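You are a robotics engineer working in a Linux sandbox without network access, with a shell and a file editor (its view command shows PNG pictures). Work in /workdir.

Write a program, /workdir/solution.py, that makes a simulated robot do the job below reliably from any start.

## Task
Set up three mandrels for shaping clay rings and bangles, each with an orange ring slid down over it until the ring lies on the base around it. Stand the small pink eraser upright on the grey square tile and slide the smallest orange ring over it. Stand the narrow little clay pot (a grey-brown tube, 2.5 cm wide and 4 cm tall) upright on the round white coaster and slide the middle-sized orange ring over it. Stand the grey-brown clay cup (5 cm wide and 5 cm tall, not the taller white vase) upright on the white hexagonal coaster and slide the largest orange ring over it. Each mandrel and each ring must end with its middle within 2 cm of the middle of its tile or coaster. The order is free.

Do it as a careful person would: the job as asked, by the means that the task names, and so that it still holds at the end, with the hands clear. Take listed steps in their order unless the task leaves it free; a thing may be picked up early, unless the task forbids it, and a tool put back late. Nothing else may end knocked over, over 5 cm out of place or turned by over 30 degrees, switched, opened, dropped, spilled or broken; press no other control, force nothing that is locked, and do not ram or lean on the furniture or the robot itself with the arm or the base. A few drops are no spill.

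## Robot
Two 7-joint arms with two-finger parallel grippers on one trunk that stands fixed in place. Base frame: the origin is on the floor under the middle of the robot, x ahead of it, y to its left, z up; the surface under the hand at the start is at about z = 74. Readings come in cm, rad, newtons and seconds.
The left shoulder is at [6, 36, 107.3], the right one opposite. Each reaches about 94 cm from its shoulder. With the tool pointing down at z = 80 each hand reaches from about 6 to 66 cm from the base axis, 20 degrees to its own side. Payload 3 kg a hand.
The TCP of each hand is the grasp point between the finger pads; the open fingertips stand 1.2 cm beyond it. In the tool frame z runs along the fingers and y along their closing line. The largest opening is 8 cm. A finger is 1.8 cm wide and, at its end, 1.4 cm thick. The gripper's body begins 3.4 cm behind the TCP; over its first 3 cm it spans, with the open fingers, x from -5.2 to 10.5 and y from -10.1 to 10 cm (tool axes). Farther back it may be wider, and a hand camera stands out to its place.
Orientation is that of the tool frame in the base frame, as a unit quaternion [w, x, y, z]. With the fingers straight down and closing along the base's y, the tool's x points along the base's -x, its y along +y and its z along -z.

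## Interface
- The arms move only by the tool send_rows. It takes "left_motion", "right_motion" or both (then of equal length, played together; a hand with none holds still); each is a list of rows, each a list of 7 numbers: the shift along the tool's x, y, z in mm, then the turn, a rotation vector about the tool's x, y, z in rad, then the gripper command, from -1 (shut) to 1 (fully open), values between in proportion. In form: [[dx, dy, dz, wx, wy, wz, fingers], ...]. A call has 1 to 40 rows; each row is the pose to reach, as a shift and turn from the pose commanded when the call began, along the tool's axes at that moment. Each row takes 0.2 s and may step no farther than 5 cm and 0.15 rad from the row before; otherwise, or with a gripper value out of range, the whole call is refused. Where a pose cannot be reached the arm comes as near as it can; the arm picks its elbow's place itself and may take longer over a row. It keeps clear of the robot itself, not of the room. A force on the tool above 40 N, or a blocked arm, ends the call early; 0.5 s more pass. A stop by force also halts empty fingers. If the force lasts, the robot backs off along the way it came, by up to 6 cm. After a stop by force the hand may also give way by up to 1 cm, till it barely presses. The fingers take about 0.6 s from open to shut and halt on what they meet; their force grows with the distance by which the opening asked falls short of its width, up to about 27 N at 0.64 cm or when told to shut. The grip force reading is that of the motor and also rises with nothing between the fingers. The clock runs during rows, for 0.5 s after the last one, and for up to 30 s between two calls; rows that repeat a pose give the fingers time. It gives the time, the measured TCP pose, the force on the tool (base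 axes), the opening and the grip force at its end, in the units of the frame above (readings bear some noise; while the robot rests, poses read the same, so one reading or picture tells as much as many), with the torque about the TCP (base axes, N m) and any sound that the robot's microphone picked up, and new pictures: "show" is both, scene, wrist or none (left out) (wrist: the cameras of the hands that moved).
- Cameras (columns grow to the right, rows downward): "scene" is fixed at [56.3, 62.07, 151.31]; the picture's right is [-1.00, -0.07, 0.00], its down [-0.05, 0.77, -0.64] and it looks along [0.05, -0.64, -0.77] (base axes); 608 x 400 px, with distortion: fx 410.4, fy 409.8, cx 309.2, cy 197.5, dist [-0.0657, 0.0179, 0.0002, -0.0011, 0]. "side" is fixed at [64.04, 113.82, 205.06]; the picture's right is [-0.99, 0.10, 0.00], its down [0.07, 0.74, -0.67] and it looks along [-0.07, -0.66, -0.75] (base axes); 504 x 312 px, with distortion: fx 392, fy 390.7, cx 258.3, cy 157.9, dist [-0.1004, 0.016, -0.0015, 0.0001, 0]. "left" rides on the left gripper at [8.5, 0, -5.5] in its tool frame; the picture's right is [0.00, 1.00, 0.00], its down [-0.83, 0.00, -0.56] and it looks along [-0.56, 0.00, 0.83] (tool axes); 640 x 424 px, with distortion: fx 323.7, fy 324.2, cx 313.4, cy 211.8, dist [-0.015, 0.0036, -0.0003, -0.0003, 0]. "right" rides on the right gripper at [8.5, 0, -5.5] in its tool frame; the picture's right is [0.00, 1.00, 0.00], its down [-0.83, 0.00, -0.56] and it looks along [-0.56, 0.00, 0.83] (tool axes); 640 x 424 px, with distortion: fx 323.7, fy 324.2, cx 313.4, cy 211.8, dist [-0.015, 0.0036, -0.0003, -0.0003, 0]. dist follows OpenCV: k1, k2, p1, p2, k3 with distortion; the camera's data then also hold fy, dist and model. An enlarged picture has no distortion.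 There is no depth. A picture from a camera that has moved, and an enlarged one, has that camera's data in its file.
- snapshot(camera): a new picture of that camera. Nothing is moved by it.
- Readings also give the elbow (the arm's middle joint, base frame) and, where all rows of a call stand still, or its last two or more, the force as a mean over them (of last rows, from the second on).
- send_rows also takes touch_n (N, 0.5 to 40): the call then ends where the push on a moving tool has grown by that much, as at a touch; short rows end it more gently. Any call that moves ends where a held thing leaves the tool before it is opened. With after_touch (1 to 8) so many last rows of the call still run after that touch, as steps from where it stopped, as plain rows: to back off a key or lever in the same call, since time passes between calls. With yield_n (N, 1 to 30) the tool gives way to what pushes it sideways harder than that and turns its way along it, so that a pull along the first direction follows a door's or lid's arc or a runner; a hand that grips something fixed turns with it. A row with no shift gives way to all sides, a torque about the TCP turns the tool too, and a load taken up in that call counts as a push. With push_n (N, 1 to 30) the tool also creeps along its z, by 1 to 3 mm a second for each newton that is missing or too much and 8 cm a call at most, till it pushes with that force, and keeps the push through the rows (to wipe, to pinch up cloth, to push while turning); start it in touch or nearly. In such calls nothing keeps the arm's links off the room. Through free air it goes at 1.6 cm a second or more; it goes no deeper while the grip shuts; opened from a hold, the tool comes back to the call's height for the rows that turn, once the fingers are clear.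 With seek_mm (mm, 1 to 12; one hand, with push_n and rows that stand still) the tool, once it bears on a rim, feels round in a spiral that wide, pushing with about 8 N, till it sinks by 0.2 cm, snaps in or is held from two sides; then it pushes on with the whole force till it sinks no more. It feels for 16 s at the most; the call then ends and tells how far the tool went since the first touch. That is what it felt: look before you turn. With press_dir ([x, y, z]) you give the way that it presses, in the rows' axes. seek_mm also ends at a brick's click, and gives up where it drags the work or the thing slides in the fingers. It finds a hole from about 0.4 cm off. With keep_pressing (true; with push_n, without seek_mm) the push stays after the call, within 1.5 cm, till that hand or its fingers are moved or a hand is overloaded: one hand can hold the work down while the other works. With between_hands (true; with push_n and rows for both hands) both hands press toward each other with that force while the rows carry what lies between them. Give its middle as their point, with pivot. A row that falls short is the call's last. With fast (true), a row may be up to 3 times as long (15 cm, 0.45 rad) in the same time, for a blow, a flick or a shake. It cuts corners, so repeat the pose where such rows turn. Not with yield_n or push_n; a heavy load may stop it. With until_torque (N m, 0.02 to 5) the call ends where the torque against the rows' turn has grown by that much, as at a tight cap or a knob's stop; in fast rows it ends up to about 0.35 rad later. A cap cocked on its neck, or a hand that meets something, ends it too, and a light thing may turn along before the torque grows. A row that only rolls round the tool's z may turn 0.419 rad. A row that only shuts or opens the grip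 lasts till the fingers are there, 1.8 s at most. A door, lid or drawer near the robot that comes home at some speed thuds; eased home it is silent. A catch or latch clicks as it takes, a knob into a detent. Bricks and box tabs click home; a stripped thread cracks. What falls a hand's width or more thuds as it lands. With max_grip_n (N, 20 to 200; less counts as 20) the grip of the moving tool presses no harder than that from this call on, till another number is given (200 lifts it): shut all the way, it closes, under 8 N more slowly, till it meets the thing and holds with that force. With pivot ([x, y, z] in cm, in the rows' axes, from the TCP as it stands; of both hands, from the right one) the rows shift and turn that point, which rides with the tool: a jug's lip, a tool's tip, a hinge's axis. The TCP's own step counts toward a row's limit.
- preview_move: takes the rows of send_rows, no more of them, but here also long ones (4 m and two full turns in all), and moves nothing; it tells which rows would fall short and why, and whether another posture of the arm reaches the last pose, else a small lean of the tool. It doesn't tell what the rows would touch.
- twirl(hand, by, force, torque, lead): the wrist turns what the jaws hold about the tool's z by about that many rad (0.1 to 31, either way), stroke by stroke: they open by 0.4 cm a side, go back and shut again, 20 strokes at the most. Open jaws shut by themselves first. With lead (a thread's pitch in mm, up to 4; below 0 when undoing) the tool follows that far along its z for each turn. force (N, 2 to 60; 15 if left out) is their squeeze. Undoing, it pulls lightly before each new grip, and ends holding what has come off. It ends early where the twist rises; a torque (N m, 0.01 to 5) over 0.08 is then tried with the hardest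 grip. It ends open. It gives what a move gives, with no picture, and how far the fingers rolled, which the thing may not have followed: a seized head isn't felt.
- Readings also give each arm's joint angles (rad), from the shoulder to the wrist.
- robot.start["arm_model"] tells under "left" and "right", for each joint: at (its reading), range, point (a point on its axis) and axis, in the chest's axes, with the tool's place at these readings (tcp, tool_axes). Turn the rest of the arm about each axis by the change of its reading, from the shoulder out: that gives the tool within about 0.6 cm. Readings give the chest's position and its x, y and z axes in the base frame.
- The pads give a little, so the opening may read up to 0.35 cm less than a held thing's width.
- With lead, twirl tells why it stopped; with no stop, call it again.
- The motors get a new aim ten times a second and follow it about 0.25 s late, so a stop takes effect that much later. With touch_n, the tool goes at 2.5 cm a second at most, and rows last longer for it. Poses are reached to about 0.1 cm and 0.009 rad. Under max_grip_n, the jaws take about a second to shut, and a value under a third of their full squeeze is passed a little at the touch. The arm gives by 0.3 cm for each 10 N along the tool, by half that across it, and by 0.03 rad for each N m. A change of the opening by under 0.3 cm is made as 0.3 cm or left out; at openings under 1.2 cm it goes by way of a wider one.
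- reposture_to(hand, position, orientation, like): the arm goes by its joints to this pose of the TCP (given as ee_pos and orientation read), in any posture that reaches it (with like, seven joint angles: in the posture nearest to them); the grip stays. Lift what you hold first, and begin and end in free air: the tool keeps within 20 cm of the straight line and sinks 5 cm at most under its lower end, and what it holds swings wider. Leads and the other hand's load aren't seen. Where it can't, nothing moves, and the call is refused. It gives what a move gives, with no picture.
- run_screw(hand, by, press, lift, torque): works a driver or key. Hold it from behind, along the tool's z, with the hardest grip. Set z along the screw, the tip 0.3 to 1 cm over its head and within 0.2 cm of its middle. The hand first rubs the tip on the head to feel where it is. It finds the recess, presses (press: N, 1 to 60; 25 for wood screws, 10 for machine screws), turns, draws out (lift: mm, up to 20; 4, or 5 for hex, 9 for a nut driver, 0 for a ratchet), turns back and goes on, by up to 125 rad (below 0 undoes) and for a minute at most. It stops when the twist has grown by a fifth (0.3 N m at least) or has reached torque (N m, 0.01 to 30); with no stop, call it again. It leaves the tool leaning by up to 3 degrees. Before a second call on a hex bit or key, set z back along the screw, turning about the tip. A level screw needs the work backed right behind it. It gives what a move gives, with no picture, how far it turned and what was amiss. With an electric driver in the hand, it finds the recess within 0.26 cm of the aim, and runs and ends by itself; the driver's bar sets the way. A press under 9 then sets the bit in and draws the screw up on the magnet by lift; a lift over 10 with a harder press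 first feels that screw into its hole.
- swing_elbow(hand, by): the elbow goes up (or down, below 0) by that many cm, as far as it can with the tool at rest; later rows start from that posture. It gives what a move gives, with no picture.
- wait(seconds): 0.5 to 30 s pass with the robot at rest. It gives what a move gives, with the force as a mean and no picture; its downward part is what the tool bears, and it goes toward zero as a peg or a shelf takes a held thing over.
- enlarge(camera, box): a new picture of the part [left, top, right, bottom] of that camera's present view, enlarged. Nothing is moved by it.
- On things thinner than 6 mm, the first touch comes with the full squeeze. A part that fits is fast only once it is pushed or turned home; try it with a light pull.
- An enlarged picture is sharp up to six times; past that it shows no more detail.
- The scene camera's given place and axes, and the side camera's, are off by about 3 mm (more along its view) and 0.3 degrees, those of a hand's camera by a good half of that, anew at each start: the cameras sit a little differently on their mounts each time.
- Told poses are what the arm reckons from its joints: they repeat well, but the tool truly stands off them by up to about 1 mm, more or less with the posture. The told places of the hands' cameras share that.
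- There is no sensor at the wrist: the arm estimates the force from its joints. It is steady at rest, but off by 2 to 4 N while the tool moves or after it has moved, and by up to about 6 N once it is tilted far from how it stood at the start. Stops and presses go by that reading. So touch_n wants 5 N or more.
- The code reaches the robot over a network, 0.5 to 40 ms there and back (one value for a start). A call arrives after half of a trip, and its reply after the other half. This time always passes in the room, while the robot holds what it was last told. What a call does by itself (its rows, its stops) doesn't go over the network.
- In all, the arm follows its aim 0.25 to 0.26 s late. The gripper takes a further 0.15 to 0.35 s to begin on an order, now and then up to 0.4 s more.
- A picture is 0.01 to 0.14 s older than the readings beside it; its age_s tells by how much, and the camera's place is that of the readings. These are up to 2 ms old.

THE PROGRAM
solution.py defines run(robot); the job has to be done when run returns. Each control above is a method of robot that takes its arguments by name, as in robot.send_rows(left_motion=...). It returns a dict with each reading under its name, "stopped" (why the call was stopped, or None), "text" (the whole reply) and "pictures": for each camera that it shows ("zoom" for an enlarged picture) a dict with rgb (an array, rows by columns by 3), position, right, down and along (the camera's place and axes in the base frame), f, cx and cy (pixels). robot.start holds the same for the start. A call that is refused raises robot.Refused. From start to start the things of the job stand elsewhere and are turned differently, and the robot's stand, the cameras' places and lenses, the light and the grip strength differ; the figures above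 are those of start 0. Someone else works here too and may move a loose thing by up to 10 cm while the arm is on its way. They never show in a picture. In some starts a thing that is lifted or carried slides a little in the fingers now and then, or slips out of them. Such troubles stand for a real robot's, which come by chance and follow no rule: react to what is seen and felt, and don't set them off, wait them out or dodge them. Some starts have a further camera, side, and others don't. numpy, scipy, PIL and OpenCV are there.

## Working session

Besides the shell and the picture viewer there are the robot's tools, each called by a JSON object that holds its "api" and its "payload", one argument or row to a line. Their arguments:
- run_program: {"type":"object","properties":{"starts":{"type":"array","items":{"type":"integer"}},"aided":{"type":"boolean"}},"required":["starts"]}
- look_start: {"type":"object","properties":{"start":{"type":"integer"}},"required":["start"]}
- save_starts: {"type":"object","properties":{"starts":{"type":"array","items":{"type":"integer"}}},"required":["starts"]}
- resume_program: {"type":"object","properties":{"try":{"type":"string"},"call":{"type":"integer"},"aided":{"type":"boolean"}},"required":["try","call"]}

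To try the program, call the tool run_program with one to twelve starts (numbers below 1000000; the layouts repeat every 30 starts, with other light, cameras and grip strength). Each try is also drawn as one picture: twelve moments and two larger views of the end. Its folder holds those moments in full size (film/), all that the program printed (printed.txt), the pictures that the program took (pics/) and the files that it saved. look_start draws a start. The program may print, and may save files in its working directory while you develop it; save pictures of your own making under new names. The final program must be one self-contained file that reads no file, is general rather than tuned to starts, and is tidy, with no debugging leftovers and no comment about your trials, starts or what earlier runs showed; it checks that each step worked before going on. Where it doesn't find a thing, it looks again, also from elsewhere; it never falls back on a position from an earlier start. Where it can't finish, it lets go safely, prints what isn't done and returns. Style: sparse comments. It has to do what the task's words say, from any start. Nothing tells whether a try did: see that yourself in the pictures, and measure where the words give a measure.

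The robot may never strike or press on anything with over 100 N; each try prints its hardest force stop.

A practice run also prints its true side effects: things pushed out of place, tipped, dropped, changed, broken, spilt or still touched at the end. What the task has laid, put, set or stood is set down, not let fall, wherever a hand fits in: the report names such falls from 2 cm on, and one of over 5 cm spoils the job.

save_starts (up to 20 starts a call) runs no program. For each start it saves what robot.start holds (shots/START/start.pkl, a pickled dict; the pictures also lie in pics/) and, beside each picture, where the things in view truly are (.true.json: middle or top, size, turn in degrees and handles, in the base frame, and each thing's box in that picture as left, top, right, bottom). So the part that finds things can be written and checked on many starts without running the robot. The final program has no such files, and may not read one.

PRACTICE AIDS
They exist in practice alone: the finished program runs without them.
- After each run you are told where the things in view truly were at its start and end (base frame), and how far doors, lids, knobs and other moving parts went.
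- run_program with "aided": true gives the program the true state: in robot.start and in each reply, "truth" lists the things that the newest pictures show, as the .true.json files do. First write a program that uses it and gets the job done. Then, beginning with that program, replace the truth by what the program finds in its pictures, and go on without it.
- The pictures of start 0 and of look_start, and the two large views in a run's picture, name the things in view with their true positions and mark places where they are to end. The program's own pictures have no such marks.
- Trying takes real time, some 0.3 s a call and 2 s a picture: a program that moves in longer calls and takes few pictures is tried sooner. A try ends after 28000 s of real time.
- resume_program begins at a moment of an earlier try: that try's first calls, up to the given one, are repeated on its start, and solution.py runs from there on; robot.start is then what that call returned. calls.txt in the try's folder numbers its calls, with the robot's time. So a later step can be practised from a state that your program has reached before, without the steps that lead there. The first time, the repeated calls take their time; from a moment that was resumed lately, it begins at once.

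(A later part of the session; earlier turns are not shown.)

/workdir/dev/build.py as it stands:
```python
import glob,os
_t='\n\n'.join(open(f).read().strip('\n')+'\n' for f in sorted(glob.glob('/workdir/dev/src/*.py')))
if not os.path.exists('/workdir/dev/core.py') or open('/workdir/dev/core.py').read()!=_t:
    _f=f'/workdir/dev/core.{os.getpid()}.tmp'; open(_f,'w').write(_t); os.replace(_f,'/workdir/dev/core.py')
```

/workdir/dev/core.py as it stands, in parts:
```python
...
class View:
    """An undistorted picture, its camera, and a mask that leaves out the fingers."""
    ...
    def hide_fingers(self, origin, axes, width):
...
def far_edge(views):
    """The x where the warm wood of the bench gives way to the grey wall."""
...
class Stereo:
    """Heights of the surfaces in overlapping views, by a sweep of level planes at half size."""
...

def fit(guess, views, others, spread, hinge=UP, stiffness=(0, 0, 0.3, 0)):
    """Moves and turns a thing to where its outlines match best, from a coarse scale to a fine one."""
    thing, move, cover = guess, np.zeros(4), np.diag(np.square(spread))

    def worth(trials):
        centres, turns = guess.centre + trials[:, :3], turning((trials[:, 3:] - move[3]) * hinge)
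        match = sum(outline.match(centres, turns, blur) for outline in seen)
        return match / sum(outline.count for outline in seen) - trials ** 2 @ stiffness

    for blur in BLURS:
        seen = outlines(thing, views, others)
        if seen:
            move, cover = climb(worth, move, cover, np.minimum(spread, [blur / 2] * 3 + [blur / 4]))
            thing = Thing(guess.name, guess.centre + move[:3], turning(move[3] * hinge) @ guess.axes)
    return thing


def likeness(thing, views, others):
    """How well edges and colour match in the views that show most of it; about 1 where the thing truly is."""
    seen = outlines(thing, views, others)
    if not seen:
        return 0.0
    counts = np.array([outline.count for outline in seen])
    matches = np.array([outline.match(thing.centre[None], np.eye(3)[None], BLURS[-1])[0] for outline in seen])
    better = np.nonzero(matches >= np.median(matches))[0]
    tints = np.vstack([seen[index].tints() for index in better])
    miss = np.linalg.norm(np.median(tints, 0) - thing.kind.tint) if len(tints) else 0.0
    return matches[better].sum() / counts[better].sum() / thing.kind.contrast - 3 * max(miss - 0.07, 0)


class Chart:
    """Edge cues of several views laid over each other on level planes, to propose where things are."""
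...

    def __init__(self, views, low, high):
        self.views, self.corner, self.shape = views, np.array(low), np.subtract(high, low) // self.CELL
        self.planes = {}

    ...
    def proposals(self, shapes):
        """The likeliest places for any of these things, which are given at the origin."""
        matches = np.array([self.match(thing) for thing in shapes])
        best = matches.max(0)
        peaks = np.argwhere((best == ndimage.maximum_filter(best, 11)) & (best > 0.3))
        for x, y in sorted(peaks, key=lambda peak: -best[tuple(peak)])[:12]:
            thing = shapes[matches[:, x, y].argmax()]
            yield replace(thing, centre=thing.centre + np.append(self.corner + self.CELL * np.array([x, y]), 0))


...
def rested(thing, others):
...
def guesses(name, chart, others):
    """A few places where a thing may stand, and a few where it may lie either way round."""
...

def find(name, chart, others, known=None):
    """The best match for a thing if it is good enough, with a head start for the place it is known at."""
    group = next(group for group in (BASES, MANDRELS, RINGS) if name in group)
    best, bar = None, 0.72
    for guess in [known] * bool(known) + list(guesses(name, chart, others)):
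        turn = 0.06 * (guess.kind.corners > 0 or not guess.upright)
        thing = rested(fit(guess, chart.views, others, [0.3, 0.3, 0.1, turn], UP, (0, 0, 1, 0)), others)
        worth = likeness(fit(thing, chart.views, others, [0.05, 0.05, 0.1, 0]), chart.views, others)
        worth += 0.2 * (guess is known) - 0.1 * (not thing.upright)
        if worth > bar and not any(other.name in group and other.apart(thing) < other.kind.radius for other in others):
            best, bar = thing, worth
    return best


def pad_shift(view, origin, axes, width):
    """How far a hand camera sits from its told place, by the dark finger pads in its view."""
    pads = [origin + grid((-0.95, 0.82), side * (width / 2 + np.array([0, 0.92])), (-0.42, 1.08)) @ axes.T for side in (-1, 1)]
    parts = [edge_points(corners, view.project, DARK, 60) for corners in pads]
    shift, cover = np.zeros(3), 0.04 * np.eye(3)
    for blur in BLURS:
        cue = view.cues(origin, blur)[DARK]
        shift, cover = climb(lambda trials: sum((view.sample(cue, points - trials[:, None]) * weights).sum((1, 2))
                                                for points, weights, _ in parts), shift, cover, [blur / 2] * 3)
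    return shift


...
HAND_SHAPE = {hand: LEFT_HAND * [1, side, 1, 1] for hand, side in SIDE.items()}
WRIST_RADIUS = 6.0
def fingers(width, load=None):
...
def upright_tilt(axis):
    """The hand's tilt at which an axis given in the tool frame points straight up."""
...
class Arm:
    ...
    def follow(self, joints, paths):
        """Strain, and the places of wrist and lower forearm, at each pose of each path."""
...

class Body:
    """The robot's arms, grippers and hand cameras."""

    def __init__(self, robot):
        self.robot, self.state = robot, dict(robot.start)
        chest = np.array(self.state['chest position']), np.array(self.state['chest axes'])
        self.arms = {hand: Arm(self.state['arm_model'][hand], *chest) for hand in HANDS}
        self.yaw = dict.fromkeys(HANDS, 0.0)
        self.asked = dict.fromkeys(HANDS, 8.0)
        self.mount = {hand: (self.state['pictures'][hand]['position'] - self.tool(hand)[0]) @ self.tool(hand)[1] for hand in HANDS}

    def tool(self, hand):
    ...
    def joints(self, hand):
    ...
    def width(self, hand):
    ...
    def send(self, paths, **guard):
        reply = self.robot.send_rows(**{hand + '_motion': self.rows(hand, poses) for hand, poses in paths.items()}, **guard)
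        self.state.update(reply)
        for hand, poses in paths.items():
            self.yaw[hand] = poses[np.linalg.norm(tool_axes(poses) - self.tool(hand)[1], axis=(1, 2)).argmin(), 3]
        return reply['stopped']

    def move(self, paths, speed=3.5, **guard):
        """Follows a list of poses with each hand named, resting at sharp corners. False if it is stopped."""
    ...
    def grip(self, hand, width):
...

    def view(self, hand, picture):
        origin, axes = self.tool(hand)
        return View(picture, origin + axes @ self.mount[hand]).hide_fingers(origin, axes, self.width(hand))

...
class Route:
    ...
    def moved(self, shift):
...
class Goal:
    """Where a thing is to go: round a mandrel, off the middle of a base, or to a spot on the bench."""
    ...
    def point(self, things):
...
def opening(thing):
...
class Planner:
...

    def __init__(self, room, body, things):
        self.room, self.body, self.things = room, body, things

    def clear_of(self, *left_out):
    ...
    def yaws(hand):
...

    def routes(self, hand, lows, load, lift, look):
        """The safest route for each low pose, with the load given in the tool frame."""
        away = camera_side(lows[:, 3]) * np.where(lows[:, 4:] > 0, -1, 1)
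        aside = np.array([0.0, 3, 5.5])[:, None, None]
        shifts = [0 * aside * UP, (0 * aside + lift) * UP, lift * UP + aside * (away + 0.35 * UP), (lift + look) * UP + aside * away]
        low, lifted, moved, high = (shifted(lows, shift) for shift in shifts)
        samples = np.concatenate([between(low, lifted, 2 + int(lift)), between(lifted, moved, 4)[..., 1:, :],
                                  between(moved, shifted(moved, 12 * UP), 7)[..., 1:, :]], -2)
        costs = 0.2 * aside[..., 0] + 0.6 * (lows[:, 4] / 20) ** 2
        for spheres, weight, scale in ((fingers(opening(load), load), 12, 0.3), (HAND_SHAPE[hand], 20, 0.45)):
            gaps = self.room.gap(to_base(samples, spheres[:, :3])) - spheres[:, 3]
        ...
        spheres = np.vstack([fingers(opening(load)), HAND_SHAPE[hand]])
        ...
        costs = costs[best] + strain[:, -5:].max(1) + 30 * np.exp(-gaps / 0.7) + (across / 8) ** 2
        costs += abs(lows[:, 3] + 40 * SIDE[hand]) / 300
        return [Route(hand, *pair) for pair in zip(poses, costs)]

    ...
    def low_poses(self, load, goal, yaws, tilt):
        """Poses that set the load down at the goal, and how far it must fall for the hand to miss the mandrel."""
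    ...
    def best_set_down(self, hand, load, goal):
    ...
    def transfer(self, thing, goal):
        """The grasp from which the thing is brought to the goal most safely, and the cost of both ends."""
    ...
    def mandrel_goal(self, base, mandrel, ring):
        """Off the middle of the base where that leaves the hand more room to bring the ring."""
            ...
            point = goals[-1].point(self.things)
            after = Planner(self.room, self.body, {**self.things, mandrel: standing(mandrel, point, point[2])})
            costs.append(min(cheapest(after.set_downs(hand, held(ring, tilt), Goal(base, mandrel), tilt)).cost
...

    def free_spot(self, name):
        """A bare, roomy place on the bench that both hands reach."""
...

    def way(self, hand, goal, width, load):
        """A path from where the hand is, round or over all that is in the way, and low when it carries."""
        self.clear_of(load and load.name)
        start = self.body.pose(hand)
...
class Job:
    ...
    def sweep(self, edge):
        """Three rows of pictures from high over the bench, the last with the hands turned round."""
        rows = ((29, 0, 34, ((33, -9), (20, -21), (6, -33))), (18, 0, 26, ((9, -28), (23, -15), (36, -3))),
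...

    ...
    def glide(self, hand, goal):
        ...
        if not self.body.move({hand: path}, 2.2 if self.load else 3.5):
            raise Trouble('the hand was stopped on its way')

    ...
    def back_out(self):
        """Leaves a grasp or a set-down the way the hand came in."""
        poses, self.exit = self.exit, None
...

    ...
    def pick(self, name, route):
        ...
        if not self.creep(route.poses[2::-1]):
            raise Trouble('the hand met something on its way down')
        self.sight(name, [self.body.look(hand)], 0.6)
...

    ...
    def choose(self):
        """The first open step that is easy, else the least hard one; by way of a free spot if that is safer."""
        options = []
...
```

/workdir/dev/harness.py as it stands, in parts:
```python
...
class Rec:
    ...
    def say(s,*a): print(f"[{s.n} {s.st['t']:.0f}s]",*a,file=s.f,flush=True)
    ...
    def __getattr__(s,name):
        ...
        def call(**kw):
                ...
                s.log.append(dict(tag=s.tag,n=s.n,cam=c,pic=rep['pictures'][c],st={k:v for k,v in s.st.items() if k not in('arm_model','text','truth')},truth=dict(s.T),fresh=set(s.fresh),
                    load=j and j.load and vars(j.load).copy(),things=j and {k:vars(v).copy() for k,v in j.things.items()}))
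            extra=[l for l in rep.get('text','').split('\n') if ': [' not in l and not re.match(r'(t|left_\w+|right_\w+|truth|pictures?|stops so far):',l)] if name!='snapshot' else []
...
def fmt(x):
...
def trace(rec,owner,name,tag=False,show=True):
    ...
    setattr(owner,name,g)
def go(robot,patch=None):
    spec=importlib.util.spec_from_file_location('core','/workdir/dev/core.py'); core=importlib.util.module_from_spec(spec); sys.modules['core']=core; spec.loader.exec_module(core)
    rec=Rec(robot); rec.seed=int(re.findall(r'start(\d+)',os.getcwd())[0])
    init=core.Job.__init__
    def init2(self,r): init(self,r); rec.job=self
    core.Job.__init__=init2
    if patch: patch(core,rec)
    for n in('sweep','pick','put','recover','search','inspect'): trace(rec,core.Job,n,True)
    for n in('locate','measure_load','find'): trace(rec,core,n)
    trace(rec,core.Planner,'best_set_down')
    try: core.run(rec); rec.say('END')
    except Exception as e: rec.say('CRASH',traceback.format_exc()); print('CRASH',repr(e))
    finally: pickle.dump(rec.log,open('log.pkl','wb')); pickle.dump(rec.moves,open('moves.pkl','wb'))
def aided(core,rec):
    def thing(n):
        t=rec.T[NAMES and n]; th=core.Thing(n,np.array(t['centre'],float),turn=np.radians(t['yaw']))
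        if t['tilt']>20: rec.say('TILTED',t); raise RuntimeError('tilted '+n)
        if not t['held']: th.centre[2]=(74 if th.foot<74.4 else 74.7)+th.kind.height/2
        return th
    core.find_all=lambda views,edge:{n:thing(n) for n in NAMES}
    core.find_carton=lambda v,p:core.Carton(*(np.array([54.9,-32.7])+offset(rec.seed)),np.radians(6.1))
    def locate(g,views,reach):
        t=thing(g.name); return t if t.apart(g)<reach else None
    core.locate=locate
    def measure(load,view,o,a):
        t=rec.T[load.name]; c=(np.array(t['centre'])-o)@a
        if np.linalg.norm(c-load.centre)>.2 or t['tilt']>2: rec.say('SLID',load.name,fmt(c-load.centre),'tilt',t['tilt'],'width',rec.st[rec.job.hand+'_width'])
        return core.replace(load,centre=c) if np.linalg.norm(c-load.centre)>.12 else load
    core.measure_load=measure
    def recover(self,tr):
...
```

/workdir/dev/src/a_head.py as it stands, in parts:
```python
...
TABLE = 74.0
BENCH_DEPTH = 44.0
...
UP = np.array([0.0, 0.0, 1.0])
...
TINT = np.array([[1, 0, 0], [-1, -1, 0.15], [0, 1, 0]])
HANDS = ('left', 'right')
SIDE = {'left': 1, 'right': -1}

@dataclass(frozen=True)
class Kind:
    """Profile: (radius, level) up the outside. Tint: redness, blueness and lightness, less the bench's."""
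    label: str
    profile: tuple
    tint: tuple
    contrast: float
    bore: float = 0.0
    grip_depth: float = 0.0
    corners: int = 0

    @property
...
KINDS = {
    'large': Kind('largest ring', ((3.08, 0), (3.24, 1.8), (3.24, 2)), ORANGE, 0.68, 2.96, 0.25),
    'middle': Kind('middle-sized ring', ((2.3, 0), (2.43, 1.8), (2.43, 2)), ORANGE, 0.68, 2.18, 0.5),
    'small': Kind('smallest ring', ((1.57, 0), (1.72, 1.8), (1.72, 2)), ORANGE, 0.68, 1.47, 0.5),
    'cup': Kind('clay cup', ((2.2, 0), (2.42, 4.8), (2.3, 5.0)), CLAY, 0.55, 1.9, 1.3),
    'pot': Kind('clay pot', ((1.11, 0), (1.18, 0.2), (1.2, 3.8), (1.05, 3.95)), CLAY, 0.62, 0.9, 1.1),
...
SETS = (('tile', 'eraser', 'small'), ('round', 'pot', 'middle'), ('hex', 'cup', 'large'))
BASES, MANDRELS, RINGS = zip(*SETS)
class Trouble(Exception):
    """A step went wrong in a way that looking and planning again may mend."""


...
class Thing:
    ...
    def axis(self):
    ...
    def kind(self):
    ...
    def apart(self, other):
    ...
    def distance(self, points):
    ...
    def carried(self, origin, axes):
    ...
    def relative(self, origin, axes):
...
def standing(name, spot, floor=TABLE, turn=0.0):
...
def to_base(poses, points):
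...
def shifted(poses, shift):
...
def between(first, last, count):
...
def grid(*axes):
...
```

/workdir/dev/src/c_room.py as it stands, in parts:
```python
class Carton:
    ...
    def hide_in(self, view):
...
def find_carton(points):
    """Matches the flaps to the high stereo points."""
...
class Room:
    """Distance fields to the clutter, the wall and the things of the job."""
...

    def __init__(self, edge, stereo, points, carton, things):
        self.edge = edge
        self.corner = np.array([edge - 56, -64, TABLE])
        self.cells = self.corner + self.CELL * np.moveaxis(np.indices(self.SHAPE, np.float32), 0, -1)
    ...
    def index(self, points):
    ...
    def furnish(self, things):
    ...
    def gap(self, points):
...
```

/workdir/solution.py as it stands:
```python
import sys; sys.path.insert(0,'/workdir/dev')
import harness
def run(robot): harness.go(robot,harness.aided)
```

```bash
cd /workdir && python3 - <<'E'
p='/workdir/dev/src/bb_find.py'; s=open(p).read()
s=s.replace("if len(tints) else 0.0\n    return matches[better].sum() / counts[better].sum() /","if len(tints) else 0.2\n    return matches[better].sum() / (counts[better].sum() + 3) /")
s=s.replace("-best[tuple(peak)])[:12]","-best[tuple(peak)])[:8]")
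a=s.index('def find('); b=s.index('def pad_shift')
s=s[:a]+'''def find(name, chart, others, known=None):
    """The best match for a thing if it is good enough, with a head start for the place it is known at."""
    rivals = BASES if name in BASES else RINGS if name in RINGS else RINGS + MANDRELS
    best, bar = None, 0.72
    for guess in [known] * bool(known) + list(guesses(name, chart, others)):
        turn = 0.06 * (guess.kind.corners > 0 or not guess.upright)
        thing = fit(rested(guess, others), chart.views, others, [0.3, 0.3, 0.1, turn], UP, (0, 0, 1, 0))
        worth = likeness(thing, chart.views, others) + 0.2 * (guess is known) - 0.1 * (not thing.upright)
        if worth > bar and all(other.distance(thing.centre) > thing.kind.radius / 2 for other in others if other.name in rivals):
            best, bar = rested(thing, others), worth
    return best


'''+s[b:]
s=s.replace('''def fit(guess, views, others, spread, hinge=UP, stiffness=(0, 0, 0.3, 0)):''','''def fit(guess, views, others, spread, hinge, stiffness):''')
s=s.replace('''    def __init__(self, views, low, high):
        self.views, self.corner, self.shape = views, np.array(low), np.subtract(high, low) // self.CELL
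''','''    def __init__(self, views, middle, reach):
        self.views, self.corner, self.shape = views, np.subtract(middle[:2], reach), np.full(2, 2) * reach // self.CELL
''')
open(p,'w').write(s)

p='/workdir/dev/src/a_head.py'; s=open(p).read()
s=s.replace('''    """A step went wrong in a way that looking and planning again may mend."""
''','''    """A step went wrong in a way that planning again may mend, after a look round the spot if one is given."""

    def __init__(self, what, spot=None):
        super().__init__(what)
        self.spot = spot
''')
open(p,'w').write(s)

p='/workdir/dev/src/c_room.py'; s=open(p).read()
s=s.replace('''    def __init__(self, edge, stereo, points, carton, things):
        self.edge = edge
''','''    def __init__(self, edge, stereo, points, carton, things):
        self.edge = edge
''')
open(p,'w').write(s)

p='/workdir/dev/src/d_arm.py'; s=open(p).read()
s=s.replace('''class Body:
''','''@dataclass
class Shot:
    hand: str
    picture: dict
    origin: np.ndarray
    axes: np.ndarray
    width: float


class Body:
''')
s=s.replace('''        self.asked = dict.fromkeys(HANDS, 8.0)
''','''        self.asked = dict.fromkeys(HANDS, 8.0)
        self.wood = dict.fromkeys(HANDS, np.zeros(3))
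''')
s=s.replace('''        reply = self.robot.send_rows(**{hand + '_motion': self.rows(hand, poses) for hand, poses in paths.items()}, **guard)
''','''        try:
            reply = self.robot.send_rows(**{hand + '_motion': self.rows(hand, poses) for hand, poses in paths.items()}, **guard)
        except self.robot.Refused as refusal:
            raise Trouble(f'a move was refused: {refusal}') from refusal
''')
a=s.index('    def view(self, hand, picture)')
s=s[:a]+'''    def shoot(self, hand, picture=None):
        return Shot(hand, picture or self.robot.snapshot(camera=hand)['pictures'][hand], *self.tool(hand), self.width(hand))

    def view(self, shot):
        view = View(shot.picture, shot.origin + shot.axes @ self.mount[shot.hand], self.wood[shot.hand])
        view.hide_fingers(shot.origin, shot.axes, shot.width)
        return view

    def calibrate(self, shots):
        """Learns a camera's colour cast and true place from pictures of the bench made with open jaws."""
        last, images = shots[-1], np.array([shot.picture['rgb'] for shot in shots])
        self.wood[last.hand] = np.median(np.log(images[:, :300:5, ::5] + 10.0) @ TINT, (0, 1, 2))
        mean = View({**last.picture, 'rgb': images.mean(0).astype(np.uint8)}, last.origin + last.axes @ self.mount[last.hand], 0)
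        self.mount[last.hand] += pad_shift(mean, last.origin, last.axes, last.width) @ last.axes
'''
open(p,'w').write(s)

p='/workdir/dev/src/e_plan.py'; s=open(p).read()
s=s.replace('''    def __init__(self, room, body, things):
        self.room, self.body, self.things = room, body, things
''','''    def __init__(self, room, body, things, failed):
        self.room, self.body, self.things, self.failed = room, body, things, failed
''')
s=s.replace("{**self.things, mandrel: standing(mandrel, point, point[2])})","{**self.things, mandrel: standing(mandrel, point, point[2])}, self.failed)")
s=s.replace('''        costs += abs(lows[:, 3] + 40 * SIDE[hand]) / 300
''','''        costs += abs(lows[:, 3] + 40 * SIDE[hand]) / 300 + self.distrust(hand, lows)
''')
s=s.replace('''    def routes(self, hand''','''    def distrust(self, hand, poses):
        """A cost for poses like those at which something went wrong."""
        return sum(15 * np.exp(-(((poses - pose) / [4, 4, 6, 30, 20]) ** 2).sum(-1)) for other, pose in self.failed if other == hand)

    def routes(self, hand''')
s=s.replace('''    def way(self, hand''','''    def outlook(self, hands, spot, offset, load):
        """The hand and the pose from which a camera best looks down on a spot."""
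        self.room.furnish([])
        options = []
        for hand in hands:
            poses = shifted(grid((0, -6), [0], TABLE + np.array([11, 16, 23]), self.yaws(hand)[::3], (0, 22)), np.append(spot[:2] + offset, 0))
            spheres = np.vstack([fingers(8.0, load), HAND_SHAPE[hand]])
            strain, wrists = self.body.arms[hand].follow(self.body.joints(hand), between(self.body.pose(hand), poses, 24))
            gaps = np.minimum((self.room.gap(to_base(poses, spheres[:, :3])) - spheres[:, 3]).min(1),
                              self.room.gap(wrists[:, -1]).min(1) - WRIST_RADIUS)
            eyes = to_base(poses, self.body.mount[hand][None])[:, 0]
            sight = self.room.gap(between(np.append(spot[:2], TABLE + 3), eyes, 30)).min(1)
            slant = np.linalg.norm(eyes[:, :2] - spot[:2] - offset, axis=1) / (eyes[:, 2] - TABLE)
            costs = (np.exp(np.minimum(5 - 2 * gaps, 8)) + 10 * np.exp(-sight) + strain[:, -1] + 3 * slant + 0.3 * poses[:, 2]
                     + abs(poses - self.body.pose(hand)) @ [0.05, 0.05, 0, 0.015, 0] + self.distrust(hand, poses)
                     + (max(-SIDE[hand] * spot[1] - 8, 0) / 8) ** 2)
            options.append((costs.min(), hand, poses[costs.argmin()]))
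        return min(options, key=lambda option: option[0])[1:]

    def way(self, hand''')
s=s.replace("self.clear_of(load and load.name)","self.clear_of()")
open(p,'w').write(s)
E
cat > dev/src/f_job.py <<'E'
class Job:
    MAX_TURNS, MAX_SURVEYS = 45, 5
    EASY, TOO_RISKY = 14.0, 120.0

    def __init__(self, robot):
        self.body = Body(robot)
        self.things, self.fixtures, self.failed = {}, [], []
        self.planner, self.surveys, self.looks_left = None, 0, 2
        self.hand, self.load, self.route, self.exit = HANDS[0], None, None, None
        self.spot, self.attempts, self.checked = None, 0, set()
        self.edge = far_edge([self.body.view(self.body.shoot(hand, robot.start['pictures'][hand])) for hand in HANDS])

    # Moving

    @staticmethod
    def rest(hand):
        return np.array([36, 66 * SIDE[hand], TABLE + 36, 0.0, 0.0])

    def glide(self, hand, goal):
        path = self.planner.way(hand, goal, max(self.body.width(hand), self.body.asked[hand]), self.load)
        if not self.body.move({hand: path}, 2.2 if self.load else 3.5):
            raise Trouble('the hand was stopped on its way', self.body.pose(hand))

    def park(self, hands):
        for hand in hands:
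            if np.linalg.norm(self.body.pose(hand) - self.rest(hand)) > 5:
                self.glide(hand, self.rest(hand))

    def travel(self, hand, goal):
        self.park(other for other in HANDS if other != hand)
        self.hand = hand
        self.glide(hand, goal)

    def creep(self, poses):
        return self.body.move({self.hand: poses}, 1.0, touch_n=9)

    def descend(self, route, last):
        """Goes down the route as far as this pose of it."""
        self.exit = route.poses
        if not self.creep(route.poses[last:3][::-1]):
            raise Trouble('the hand met something on its way down', route.poses[0])

    def back_out(self):
        """Leaves a grasp or a set-down the way the hand came in."""
        poses, self.exit = self.exit, None
        if poses is not None:
            here = self.body.pose(self.hand)
            passed = np.linalg.norm(poses[:, :3] - here[:3], axis=1).argmin()
            ahead = poses[passed + (poses[passed, 2] < here[2] + 0.1):]
            if len(ahead) and not self.body.move({self.hand: ahead}, 1.5):
                raise Trouble('the hand was stopped on its way up', here)

    # Looking

    def sweep(self):
        """Three rows of pictures from high over the bench, the last with the hands turned round."""
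        rows = ((29, 0, 34, ((33, -9), (20, -21), (6, -33))), (18, 0, 26, ((9, -28), (23, -15), (36, -3))),
                (14, 180, 34, ((31, -8), (17, -19), (4, -31))))
        shots, shift = [], -4 * (self.surveys % 2)
        self.body.asked = dict.fromkeys(HANDS, 8.0)
        for back, turn, tilt, stops in rows:
            if turn:
                self.body.move({hand: [[self.edge - 18, y, TABLE + 30, -SIDE[hand] * yaw, 0] for yaw in (0, turn)]
                                for hand, y in zip(HANDS, (30, -15))}, 4.5)
            for stop in stops:
                self.body.move({hand: [[self.edge - back, y + shift, TABLE + 30, -SIDE[hand] * turn, tilt]]
                                for hand, y in zip(HANDS, stop)}, 4.5)
                shots += [self.body.shoot(hand) for hand in HANDS]
        self.body.move({hand: [[48, 30 * SIDE[hand], TABLE + 32, -SIDE[hand] * turn / 2, 0], self.rest(hand)] for hand in HANDS}, 4.5)
        return shots

    def survey(self):
        """Maps the whole bench and finds the things on it."""
        if self.planner:
            self.park(HANDS)
        shots = self.sweep()
        for hand in HANDS:
            self.body.calibrate([shot for shot in shots if shot.hand == hand])
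        views = [self.body.view(shot) for shot in shots]
        stereo = Stereo(views)
        points = stereo.points(self.edge - BENCH_DEPTH)
        carton = find_carton(points)
        self.fixtures = [carton] if carton else []
        for carton, view in itertools.product(self.fixtures, views):
            carton.hide_in(view)
        self.review(KINDS, Chart(views, (self.edge - 23, 0), (24, 60)))
        self.planner = Planner(Room(self.edge, stereo, points, carton, self.things.values()), self.body, self.things, self.failed)
        self.surveys += 1

    def others(self, name):
        return [thing for thing in self.things.values() if thing.name != name] + self.fixtures

    def missing(self):
        return [name for name in KINDS if name not in self.things and not (self.load and self.load.name == name)]

    def review(self, names, chart):
        for name in KINDS:
            if name in names:
                thing = find(name, chart, self.others(name), self.things.pop(name, None))
                if thing:
                    self.things[name] = thing

    def look(self):
        """A picture from the working hand, in which its load is measured anew."""
        view, tool = self.body.view(self.body.shoot(self.hand)), self.body.tool(self.hand)
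        if self.load:
            if not self.holds():
                raise Trouble(f'the {self.load.kind.label} is not in the fingers')
            load = fit(self.load.carried(*tool), [view], self.others(None), [0.3, 0.3, 0.3, 0.08], tool[1][:, 1], (0.1, 0.1, 0.1, 0.7))
            self.load, view.screens = load.relative(*tool), [load]
        return view

    def look_down(self, spot, offsets):
        views = []
        for offset in offsets:
            hand, pose = self.planner.outlook([self.hand] if self.load or views else HANDS, spot, offset, self.load)
            if not self.load:
                self.body.asked[hand] = 8.0
            self.travel(hand, pose)
            views.append(self.look())
        return Chart(views, spot, 15)

    def look_round(self, spot):
        """Finds the things near a spot again, and those that are missing, from three places."""
        near = [name for name, thing in self.things.items() if np.linalg.norm(thing.centre[:2] - spot[:2]) < 6]
        self.review(near + self.missing(), self.look_down(spot, ((3, 0), (-3, 5), (-3, -5))))
        self.looks_left = 2

    def sight(self, name, views):
        """Confirms in the newest view that a thing is in its place; returns by how much that is corrected."""
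        known = self.things[name]
        seen = find(name, Chart(views[-1:], known.centre, 9), self.others(name), known)
        if seen is None or seen.apart(known) > 1.5 or seen.axis @ known.axis < 0.95:
            raise Trouble(f'the {known.kind.label} is not where it was', known.centre)
        if len(views) > 1 and seen.apart(known) < 0.7:
            seen = rested(fit(seen, views, self.others(name), [0.2, 0.2, 0.1, 0], UP, (0, 0, 1, 0)), self.others(name))
        self.things[name] = seen
        return seen.centre - known.centre

    # Handling

    def holds(self):
        return self.body.width(self.hand) > self.load.kind.radius

    def pick(self, name, route):
        hand, self.route = route.hand, route
        self.body.asked[hand] = opening(self.things[name])
        self.travel(hand, route.poses[3])
        route = route.moved(self.sight(name, [self.look()]))
        self.descend(route, 0)
        self.body.grip(hand, 0.0)
        thing = self.things[name]
        if abs(self.body.width(hand) - 2 * thing.kind.radius) > 0.6:
            self.body.grip(hand, opening(thing))
            raise Trouble(f'the fingers missed the {thing.kind.label}', thing.centre)
        self.load, self.attempts = self.things.pop(name).relative(*self.body.tool(hand)), 0
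        self.checked.clear()
        self.look()
        self.exit = route.poses[:3]
        self.back_out()

    def aim(self, route, goal, views):
        """The route again after a new look at the load and at what it goes on, and the fall left at its end."""
        lean = upright_tilt(self.load.axis)
        views.append(self.look())
        if goal.base:
            self.sight(goal.mandrel or goal.base, views)
        if abs(upright_tilt(self.load.axis) - lean) > 10:
            raise Trouble(f'the {self.load.kind.label} has turned in the fingers')
        lows, fall = self.planner.low_poses(self.load, goal, [route.poses[0, 3]], route.poses[0, 4])
        return route.moved((lows[0] - route.poses[0])[:3]), fall

    def put(self, goal, route):
        hand, name, views = self.hand, self.load.name, []
        self.route, self.attempts = route, self.attempts + 1
        self.travel(hand, route.poses[3])
        route, _ = self.aim(route, goal, views)
        self.descend(route, 1)
        route, fall = self.aim(route, goal, views)
        self.exit = route.poses
        self.body.move({hand: route.poses[1:2]})
        self.creep([shifted(route.poses[0], (0 if fall else -0.4) * UP)])
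        self.look()
        there, floor = self.load.carried(*self.body.tool(hand)), goal.point(self.things)[2]
        if there.foot > floor + fall + 0.6:
            raise Trouble(f'the {there.kind.label} did not go all the way down', there.centre)
        self.body.grip(hand, opening(there))
        self.things[name], self.load = standing(name, there.centre, floor), None
        self.back_out()
        self.sight(name, [self.look()])

    # Deciding

    def on_base(self, name, base):
        thing, base = self.things.get(name), self.things.get(base)
        return bool(thing and base) and thing.upright and thing.apart(base) < 1.85 and thing.foot > TABLE + 0.3

    def complete(self, base, mandrel, ring):
        return (self.on_base(mandrel, base) and self.on_base(ring, base)
                and self.things[ring].apart(self.things[mandrel]) < KINDS[ring].bore)

    def open_steps(self):
        missing = self.missing()
        for base, mandrel, ring in SETS:
            if base in missing or mandrel in missing or self.complete(base, mandrel, ring):
                continue
            stood = self.on_base(mandrel, base)
            strays = [name for name, thing in self.things.items() if name not in (*BASES, mandrel, stood and ring)
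                      and thing.apart(self.things[base]) < thing.kind.radius + KINDS[ring].radius]
            if strays:
                yield strays[0], self.planner.free_spot(strays[0])
            elif not stood:
                yield mandrel, self.planner.mandrel_goal(base, mandrel, ring)
            elif ring not in missing:
                yield ring, Goal(base, mandrel)

    def choose(self):
        """The first open step that is easy, else the least hard one; by way of a free spot if that is safer."""
        options = []
        for name, goal in self.open_steps():
            thing = self.things[name]
            grasp, cost = self.planner.transfer(thing, goal)
            spot = cost > self.EASY and goal.base and self.planner.free_spot(name)
            if spot and np.linalg.norm(spot.spot - thing.centre[:2]) > 3:
                first, first_cost = self.planner.transfer(thing, spot)
                total = first_cost + self.planner.transfer(standing(name, spot.spot), goal)[1] + 4
                if total < cost:
                    grasp, goal, cost = first, spot, total
            if cost < self.TOO_RISKY:
                options.append((cost, (name, grasp, goal)))
            if cost <= self.EASY:
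                break
        return min(options, key=lambda option: option[0])[1] if options else None

    def deliver(self, goal):
        """Sets the load down at its goal, or on a free spot if that cannot be done from this grasp."""
        route = goal and self.planner.best_set_down(self.hand, self.load, goal)
        if not route or route.cost > self.TOO_RISKY:
            goal = self.planner.free_spot(self.load.name)
            route = self.planner.best_set_down(self.hand, self.load, goal)
        self.put(goal, route)

    def inspect(self, names):
        """Looks down on a finished set once more."""
        spot = self.things[names[0]].centre
        self.review(names, self.look_down(spot, [(0, 0)]))
        if not self.complete(*names):
            raise Trouble(f'the {KINDS[names[0]].label} needs a closer look', spot)
        self.checked.add(names)

    def turn(self):
        """Does the next thing that is called for; False when nothing is."""
        self.route = None
        if self.load and not self.holds():
            self.spot, self.load = self.body.pose(self.hand), None
        self.back_out()
        if self.spot is not None:
            spot, self.spot = self.spot, None
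            self.look_round(spot)
        elif self.load:
            self.deliver(dict(self.open_steps()).get(self.load.name) if self.attempts < 3 else None)
        elif self.missing() and self.looks_left and self.surveys < self.MAX_SURVEYS:
            self.looks_left -= 1
            self.survey()
        elif step := self.choose():
            name, grasp, goal = step
            self.pick(name, grasp)
            self.deliver(goal)
        elif unchecked := [names for names in SETS if self.complete(*names) and names not in self.checked]:
            self.inspect(unchecked[0])
        else:
            return False
        return True

    def do(self):
        for _ in range(self.MAX_TURNS):
            try:
                if not self.turn():
                    break
            except Trouble as trouble:
                print(f'Trying again: {trouble}.')
                self.spot = trouble.spot
                if self.route:
                    self.failed.append((self.route.hand, self.route.poses[0]))
        self.leave()

    def leave(self):
        try:
            self.back_out()
            if self.load and self.holds():
                self.deliver(None)
            self.park(HANDS)
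        except Trouble as trouble:
            print(f'The hands may not be clear: {trouble}.')
        for base, mandrel, ring in SETS:
            if not self.complete(base, mandrel, ring):
                print(f'Not done: the {KINDS[mandrel].label} on the {KINDS[base].label} with the {KINDS[ring].label} round it.')


def run(robot):
    Job(robot).do()
E
python3 - <<'E'
p='/workdir/dev/harness.py'; s=open(p).read()
s=s[:s.index('def go(')]+'''def go(robot,patch=None):
    spec=importlib.util.spec_from_file_location('core','/workdir/dev/core.py'); core=importlib.util.module_from_spec(spec); sys.modules['core']=core; spec.loader.exec_module(core)
    rec=Rec(robot); rec.seed=int(re.findall(r'start(\\d+)',os.getcwd())[0])
    init=core.Job.__init__
    def init2(self,r): init(self,r); rec.job=self
    core.Job.__init__=init2
    core.print=lambda *a:(rec.say('PRINT',*a),print(*a))
    def err(th,fresh=True):
        t=rec.T.get(th.name)
        if not t: return ''
        return f" ERR {fmt(th.centre-t['centre'])} tilt {np.degrees(np.arccos(min(th.axis[2],1))):.0f}/{t['tilt']}"+('' if th.name in rec.fresh else ' stale')
    find=core.find
    def find2(name,chart,others,known=None):
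        r=find(name,chart,others,known); rec.say('   find',name,len(chart.views),fmt(r),(f'like {core.likeness(r,chart.views,others):.2f}'+err(r)) if r else ('MISS '+(f'like {core.likeness(known,chart.views,others):.2f}'+err(known) if known else '')))
        return r
    core.find=find2
    look=core.Job.look
    def look2(self):
        v=look(self)
        if self.load: rec.say('   load',fmt(self.load.centre),f'up {core.upright_tilt(self.load.axis):.0f} w {self.body.width(self.hand)} like {core.likeness(v.screens[0],[v],self.others(None)):.2f}',err(v.screens[0]))
        return v
    core.Job.look=look2
    if patch: patch(core,rec)
    for n in('survey','pick','put','look_round','inspect','leave'): trace(rec,core.Job,n,True)
    trace(rec,core.Planner,'outlook')
    try: core.run(rec); rec.say('END')
    except Exception as e: rec.say('CRASH',traceback.format_exc()); print('CRASH',repr(e))
    finally: pickle.dump(rec.log,open('log.pkl','wb')); pickle.dump(rec.moves,open('moves.pkl','wb'))
'''
s=s.replace("load=j and j.load and","mount=j and j.body.mount[c].copy(),wood=j and j.body.wood[c],load=j and j.load and")
open(p,'w').write(s)
open('/workdir/solution.py','w').write('''import sys; sys.path.insert(0,'/workdir/dev')
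import harness
def run(robot): harness.go(robot)
''')
E
python3 dev/build.py && python3 -c "
import sys; sys.path.insert(0,'dev'); import core"
```

```text
(no output)
```

{"api": "run_program", "payload": {
  "starts": [31,34,35,40],
  "aided": true
}}

```text
start 31: the program ran to its end; ended at 251 s after 143 calls; force stops 0; side effects: none; picture: runs/014_start31/film.png
truly, at the start (base frame, cm): pink eraser middle [44.5, -17.9, 75.2], turned -90.0 degrees; damp clay tile middle [57.5, -9.0, 74.3], turned -90.0 degrees; small shaping ring middle [66.0, 10.0, 75.0], turned -90.0 degrees; tall clay pot middle [37.2, 9.0, 76.1], turned -90.0 degrees; round clay coaster middle [53.0, 0.5, 74.3], turned -90.0 degrees; medium shaping ring middle [66.0, 18.0, 75.0], turned -90.0 degrees; damp clay cup middle [31.0, -11.0, 76.6], turned -90.0 degrees; hexagonal clay coaster middle [63.0, 0.0, 74.3], turned -90.0 degrees; large shaping ring middle [64.0, 27.0, 75.0], turned -90.0 degrees; near side flap middle [53.9, -22.6, 87.1], turned to 78.0 degrees (shut -90.0, open 78.0); back end flap middle [69.2, -31.1, 88.3], turned to 48.0 degrees (shut -90.0, open 48.0); far side flap middle [55.8, -40.7, 89.4], turned to 26.0 degrees (shut -90.0, open 26.0); front end flap middle [41.8, -34.1, 89.2], turned to 22.0 degrees (shut -90.0, open 22.0); packing paper middle [63.7, -34.2, 81.2], its own corners [[63.0, -28.4, 74.4], [61.1, -37.9, 74.4], [61.1, -38.0, 85.9], [63.5, -28.2, 86.8]], 11% lying open; cardboard box middle [54.9, -32.7, 80.2], turned -84.0 degrees; clay pack middle [56.1, -32.5, 77.4], turned -83.0 degrees
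truly, at the end (base frame, cm): pink eraser middle [57.0, -8.6, 75.9], turned -31.0 degrees; damp clay tile middle [57.5, -9.0, 74.3], turned -90.0 degrees; small shaping ring middle [57.1, -8.7, 75.7], turned -110.0 degrees; tall clay pot middle [53.1, 0.5, 76.7], turned 180.0 degrees; round clay coaster middle [53.0, 0.5, 74.3], turned -90.0 degrees; medium shaping ring middle [53.0, 0.5, 75.7], turned -160.0 degrees; damp clay cup middle [62.8, 0.1, 77.2], turned -80.0 degrees; hexagonal clay coaster middle [63.0, 0.0, 74.3], turned -90.0 degrees; large shaping ring middle [62.9, 0.1, 75.7], turned 159.0 degrees; clay roller middle [35.5, 63.0, 76.5], turned -90.0 degrees; art brush middle [64.0, 65.6, 86.6], turned -72.0 degrees; canvas board middle [29.5, 63.0, 74.6], turned -90.0 degrees; water bowl middle [47.5, 73.5, 76.8], turned -90.0 degrees; art brush middle [65.0, 66.3, 86.6], turned -40.0 degrees; art brush middle [64.8, 69.0, 86.4], turned 5.0 degrees; art brush middle [65.5, 67.9, 86.6], turned 8.0 degrees
truly, parts that move: near side flap turns from -90 (shut) to 78 (open) degrees: 78 at the start, 78 to 78 on the way, 78 at the end; back end flap turns from -90 (shut) to 48 (open) degrees: 48 at the start, 48 to 48 on the way, 48 at the end; far side flap turns from -90 (shut) to 26 (open) degrees: 26 at the start, 26 to 26 on the way, 26 at the end; front end flap turns from -90 (shut) to 22 (open) degrees: 22 at the start, 22 to 22 on the way, 22 at the end

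start 34: the program ran to its end; ended at 390 s after 235 calls; force stops 0; side effects: carton near side was changed; picture: runs/014_start34/film.png
truly, at the start (base frame, cm): pink eraser middle [37.2, -19.8, 75.2], turned 104.0 degrees; damp clay tile middle [70.6, -6.0, 74.3], turned -120.0 degrees; small shaping ring middle [78.2, 16.6, 75.0], turned 166.0 degrees; tall clay pot middle [49.9, 15.1, 76.1], turned 156.0 degrees; round clay coaster middle [63.0, 5.5, 74.3], turned -90.0 degrees; medium shaping ring middle [76.0, 23.0, 75.0], turned -90.0 degrees; damp clay cup middle [41.0, -6.0, 76.6], turned -90.0 degrees; hexagonal clay coaster middle [76.4, 6.3, 74.3], turned 76.0 degrees; large shaping ring middle [74.0, 32.0, 75.0], turned -90.0 degrees; front end flap middle [51.8, -29.1, 89.2], turned to 22.0 degrees (shut -90.0, open 22.0); near side flap middle [63.9, -17.6, 87.1], turned to 78.0 degrees (shut -90.0, open 78.0); far side flap middle [65.8, -35.7, 89.4], turned to 26.0 degrees (shut -90.0, open 26.0); yellow slip cup middle [48.5, -17.1, 75.6], turned -90.0 degrees; round sponge middle [42.1, -14.7, 76.6]; clay pack middle [57.8, -28.5, 77.4], turned -85.0 degrees; green clay shaper middle [46.1, -10.9, 74.5], turned -4.0 degrees
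truly, at the end (base frame, cm): pink eraser middle [70.2, -5.4, 75.9], turned 15.0 degrees; damp clay tile middle [70.6, -6.0, 74.3], turned -120.0 degrees; small shaping ring middle [70.4, -5.7, 75.7], turned 86.0 degrees; tall clay pot middle [63.2, 5.5, 76.7], turned 151.0 degrees; round clay coaster middle [63.0, 5.5, 74.3], turned -90.0 degrees; medium shaping ring middle [63.1, 5.5, 75.7], turned -40.0 degrees; damp clay cup middle [75.8, 7.4, 77.2], turned -81.0 degrees; hexagonal clay coaster middle [76.4, 6.3, 74.3], turned 76.0 degrees; large shaping ring middle [75.8, 7.3, 75.7], turned -113.0 degrees; glass jar middle [15.0, 70.0, 78.8], turned -90.0 degrees; art brush middle [74.0, 70.6, 86.6], turned -72.0 degrees
truly, parts that move: front end flap turns from -90 (shut) to 22 (open) degrees: 22 at the start, 22 to 22 on the way, 22 at the end; near side flap turns from -90 (shut) to 78 (open) degrees: 78 at the start, 78 to 130 on the way, 130 at the end; far side flap turns from -90 (shut) to 26 (open) degrees: 26 at the start, 26 to 26 on the way, 26 at the end; back end flap turns from -90 (shut) to 48 (open) degrees: 48 at the start, 48 to 48 on the way, 48 at the end
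Trying again: the hand met something on its way down.
Trying again: the hand was stopped on its way.
Trying again: the hexagonal coaster needs a closer look.
Not done: the clay cup on the hexagonal coaster with the largest ring round it.

start 35: the program ran to its end; ended at 470 s after 260 calls; force stops 0; side effects: none; picture: runs/014_start35/film.png
truly, at the start (base frame, cm): pink eraser middle [68.3, -12.7, 75.2], turned 0.0 degrees; damp clay tile middle [57.3, -13.6, 74.3], turned -68.0 degrees; small shaping ring middle [68.3, 10.4, 75.0], turned 162.0 degrees; tall clay pot middle [28.3, 19.8, 76.1], turned -87.0 degrees; round clay coaster middle [53.0, 0.5, 74.3], turned -90.0 degrees; medium shaping ring middle [66.3, 19.4, 75.0], turned 68.0 degrees; damp clay cup middle [31.0, -11.0, 76.6], turned -90.0 degrees; hexagonal clay coaster middle [63.0, 0.0, 74.3], turned -90.0 degrees; large shaping ring middle [64.0, 27.0, 75.0], turned -90.0 degrees; near side flap middle [53.9, -22.6, 87.1], turned to 78.0 degrees (shut -90.0, open 78.0); back end flap middle [69.2, -31.1, 88.3], turned to 48.0 degrees (shut -90.0, open 48.0); far side flap middle [55.8, -40.7, 89.4], turned to 26.0 degrees (shut -90.0, open 26.0); packing paper middle [63.7, -34.2, 81.2], its own corners [[63.0, -28.4, 74.4], [61.1, -37.9, 74.4], [61.1, -38.0, 85.9], [63.5, -28.2, 86.8]], 11% lying open; front end flap middle [41.8, -34.1, 89.2], turned to 22.0 degrees (shut -90.0, open 22.0); ball stylus middle [52.1, 24.2, 74.5], turned -61.0 degrees; cardboard box middle [54.9, -32.7, 80.2], turned -84.0 degrees
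truly, at the end (base frame, cm): pink eraser middle [57.2, -12.9, 75.9], turned -100.0 degrees; damp clay tile middle [57.3, -13.6, 74.3], turned -68.0 degrees; small shaping ring middle [57.3, -13.0, 75.7], turned 101.0 degrees; tall clay pot middle [53.0, 0.5, 76.7], turned -177.0 degrees; round clay coaster middle [53.0, 0.5, 74.3], turned -90.0 degrees; medium shaping ring middle [53.1, 0.4, 75.7], turned -45.0 degrees; damp clay cup middle [62.5, 0.5, 77.2], turned 99.0 degrees; hexagonal clay coaster middle [63.0, 0.0, 74.3], turned -90.0 degrees; large shaping ring middle [62.3, 0.8, 75.7], turned -9.0 degrees; far side flap middle [55.8, -40.7, 89.4], turned to 26.0 degrees (shut -90.0, open 26.0); front end flap middle [41.8, -34.1, 89.2], turned to 22.0 degrees (shut -90.0, open 22.0); pink sponge middle [45.0, 43.5, 75.6]
truly, parts that move: near side flap turns from -90 (shut) to 78 (open) degrees: 78 at the start, 78 to 78 on the way, 78 at the end; back end flap turns from -90 (shut) to 48 (open) degrees: 48 at the start, 48 to 48 on the way, 48 at the end; far side flap turns from -90 (shut) to 26 (open) degrees: 26 at the start, 26 to 26 on the way, 26 at the end; front end flap turns from -90 (shut) to 22 (open) degrees: 22 at the start, 22 to 22 on the way, 22 at the end
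Trying again: the clay pot is not where it was.
Trying again: the hexagonal coaster needs a closer look.
Trying again: the hexagonal coaster is not where it was.

start 40: the program ran to its end; ended at 438 s after 251 calls; force stops 0; side effects: none; picture: runs/014_start40/film.png
truly, at the start (base frame, cm): pink eraser middle [49.3, -13.7, 75.2], turned 180.0 degrees; damp clay tile middle [57.1, -15.8, 74.3], turned 101.0 degrees; small shaping ring middle [66.0, 10.0, 75.0], turned -90.0 degrees; tall clay pot middle [42.9, 10.2, 76.1], turned -154.0 degrees; round clay coaster middle [53.0, 0.5, 74.3], turned -90.0 degrees; medium shaping ring middle [65.3, 16.0, 75.0], turned 8.0 degrees; damp clay cup middle [33.9, -32.0, 76.5], turned 50.0 degrees; hexagonal clay coaster middle [64.5, 0.6, 74.3], turned -158.0 degrees; large shaping ring middle [65.2, 24.5, 75.0], turned 31.0 degrees; near side flap middle [53.9, -22.6, 87.1], turned to 78.0 degrees (shut -90.0, open 78.0); front end flap middle [41.8, -34.1, 89.2], turned to 22.0 degrees (shut -90.0, open 22.0); back end flap middle [69.2, -31.1, 88.3], turned to 48.0 degrees (shut -90.0, open 48.0); far side flap middle [55.8, -40.7, 89.4], turned to 26.0 degrees (shut -90.0, open 26.0); cardboard box middle [54.9, -32.7, 80.2], turned -84.0 degrees; packing paper middle [63.7, -34.2, 81.2], its own corners [[63.0, -28.4, 74.4], [61.1, -37.9, 74.4], [61.1, -38.0, 85.9], [63.5, -28.2, 86.8]], 11% lying open; clay pack middle [56.1, -32.5, 77.4], turned -83.0 degrees
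truly, at the end (base frame, cm): pink eraser middle [49.3, -13.7, 75.2], turned 180.0 degrees; damp clay tile middle [57.1, -15.8, 74.3], turned 101.0 degrees; small shaping ring middle [66.0, 10.0, 75.0], turned -90.0 degrees; tall clay pot middle [53.0, 0.4, 76.7], turned 156.0 degrees; round clay coaster middle [53.0, 0.5, 74.3], turned -90.0 degrees; medium shaping ring middle [52.9, 0.5, 75.7], turned -13.0 degrees; damp clay cup middle [64.5, 0.5, 77.2], turned 30.0 degrees; hexagonal clay coaster middle [64.5, 0.6, 74.3], turned -158.0 degrees; large shaping ring middle [64.5, 0.5, 75.7], turned 47.0 degrees; wooden modelling spatula middle [46.5, 63.3, 74.2], turned 0.0 degrees; far side flap middle [55.8, -40.7, 89.4], turned to 26.0 degrees (shut -90.0, open 26.0); front end flap middle [41.8, -34.1, 89.2], turned to 22.0 degrees (shut -90.0, open 22.0); care card middle [46.5, 54.0, 74.0], its own corners [[39.9, 50.6, 74.0], [52.6, 49.8, 74.0], [53.1, 57.3, 74.0], [40.4, 58.2, 74.0]], 100% lying open; pink sponge middle [45.0, 43.5, 75.6]; ink pad middle [58.4, 55.5, 74.7], turned -90.0 degrees; rubber stamp middle [55.5, 44.5, 77.7], turned -80.0 degrees
truly, parts that move: near side flap turns from -90 (shut) to 78 (open) degrees: 78 at the start, 78 to 78 on the way, 78 at the end; front end flap turns from -90 (shut) to 22 (open) degrees: 22 at the start, 22 to 22 on the way, 22 at the end; back end flap turns from -90 (shut) to 48 (open) degrees: 48 at the start, 48 to 48 on the way, 48 at the end; far side flap turns from -90 (shut) to 26 (open) degrees: 26 at the start, 26 to 26 on the way, 26 at the end
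Trying again: the clay cup is not where it was.
Trying again: the hexagonal coaster needs a closer look.
Not done: the pink eraser on the square tile with the smallest ring round it.
Not done: the clay cup on the hexagonal coaster with the largest ring round it.
```

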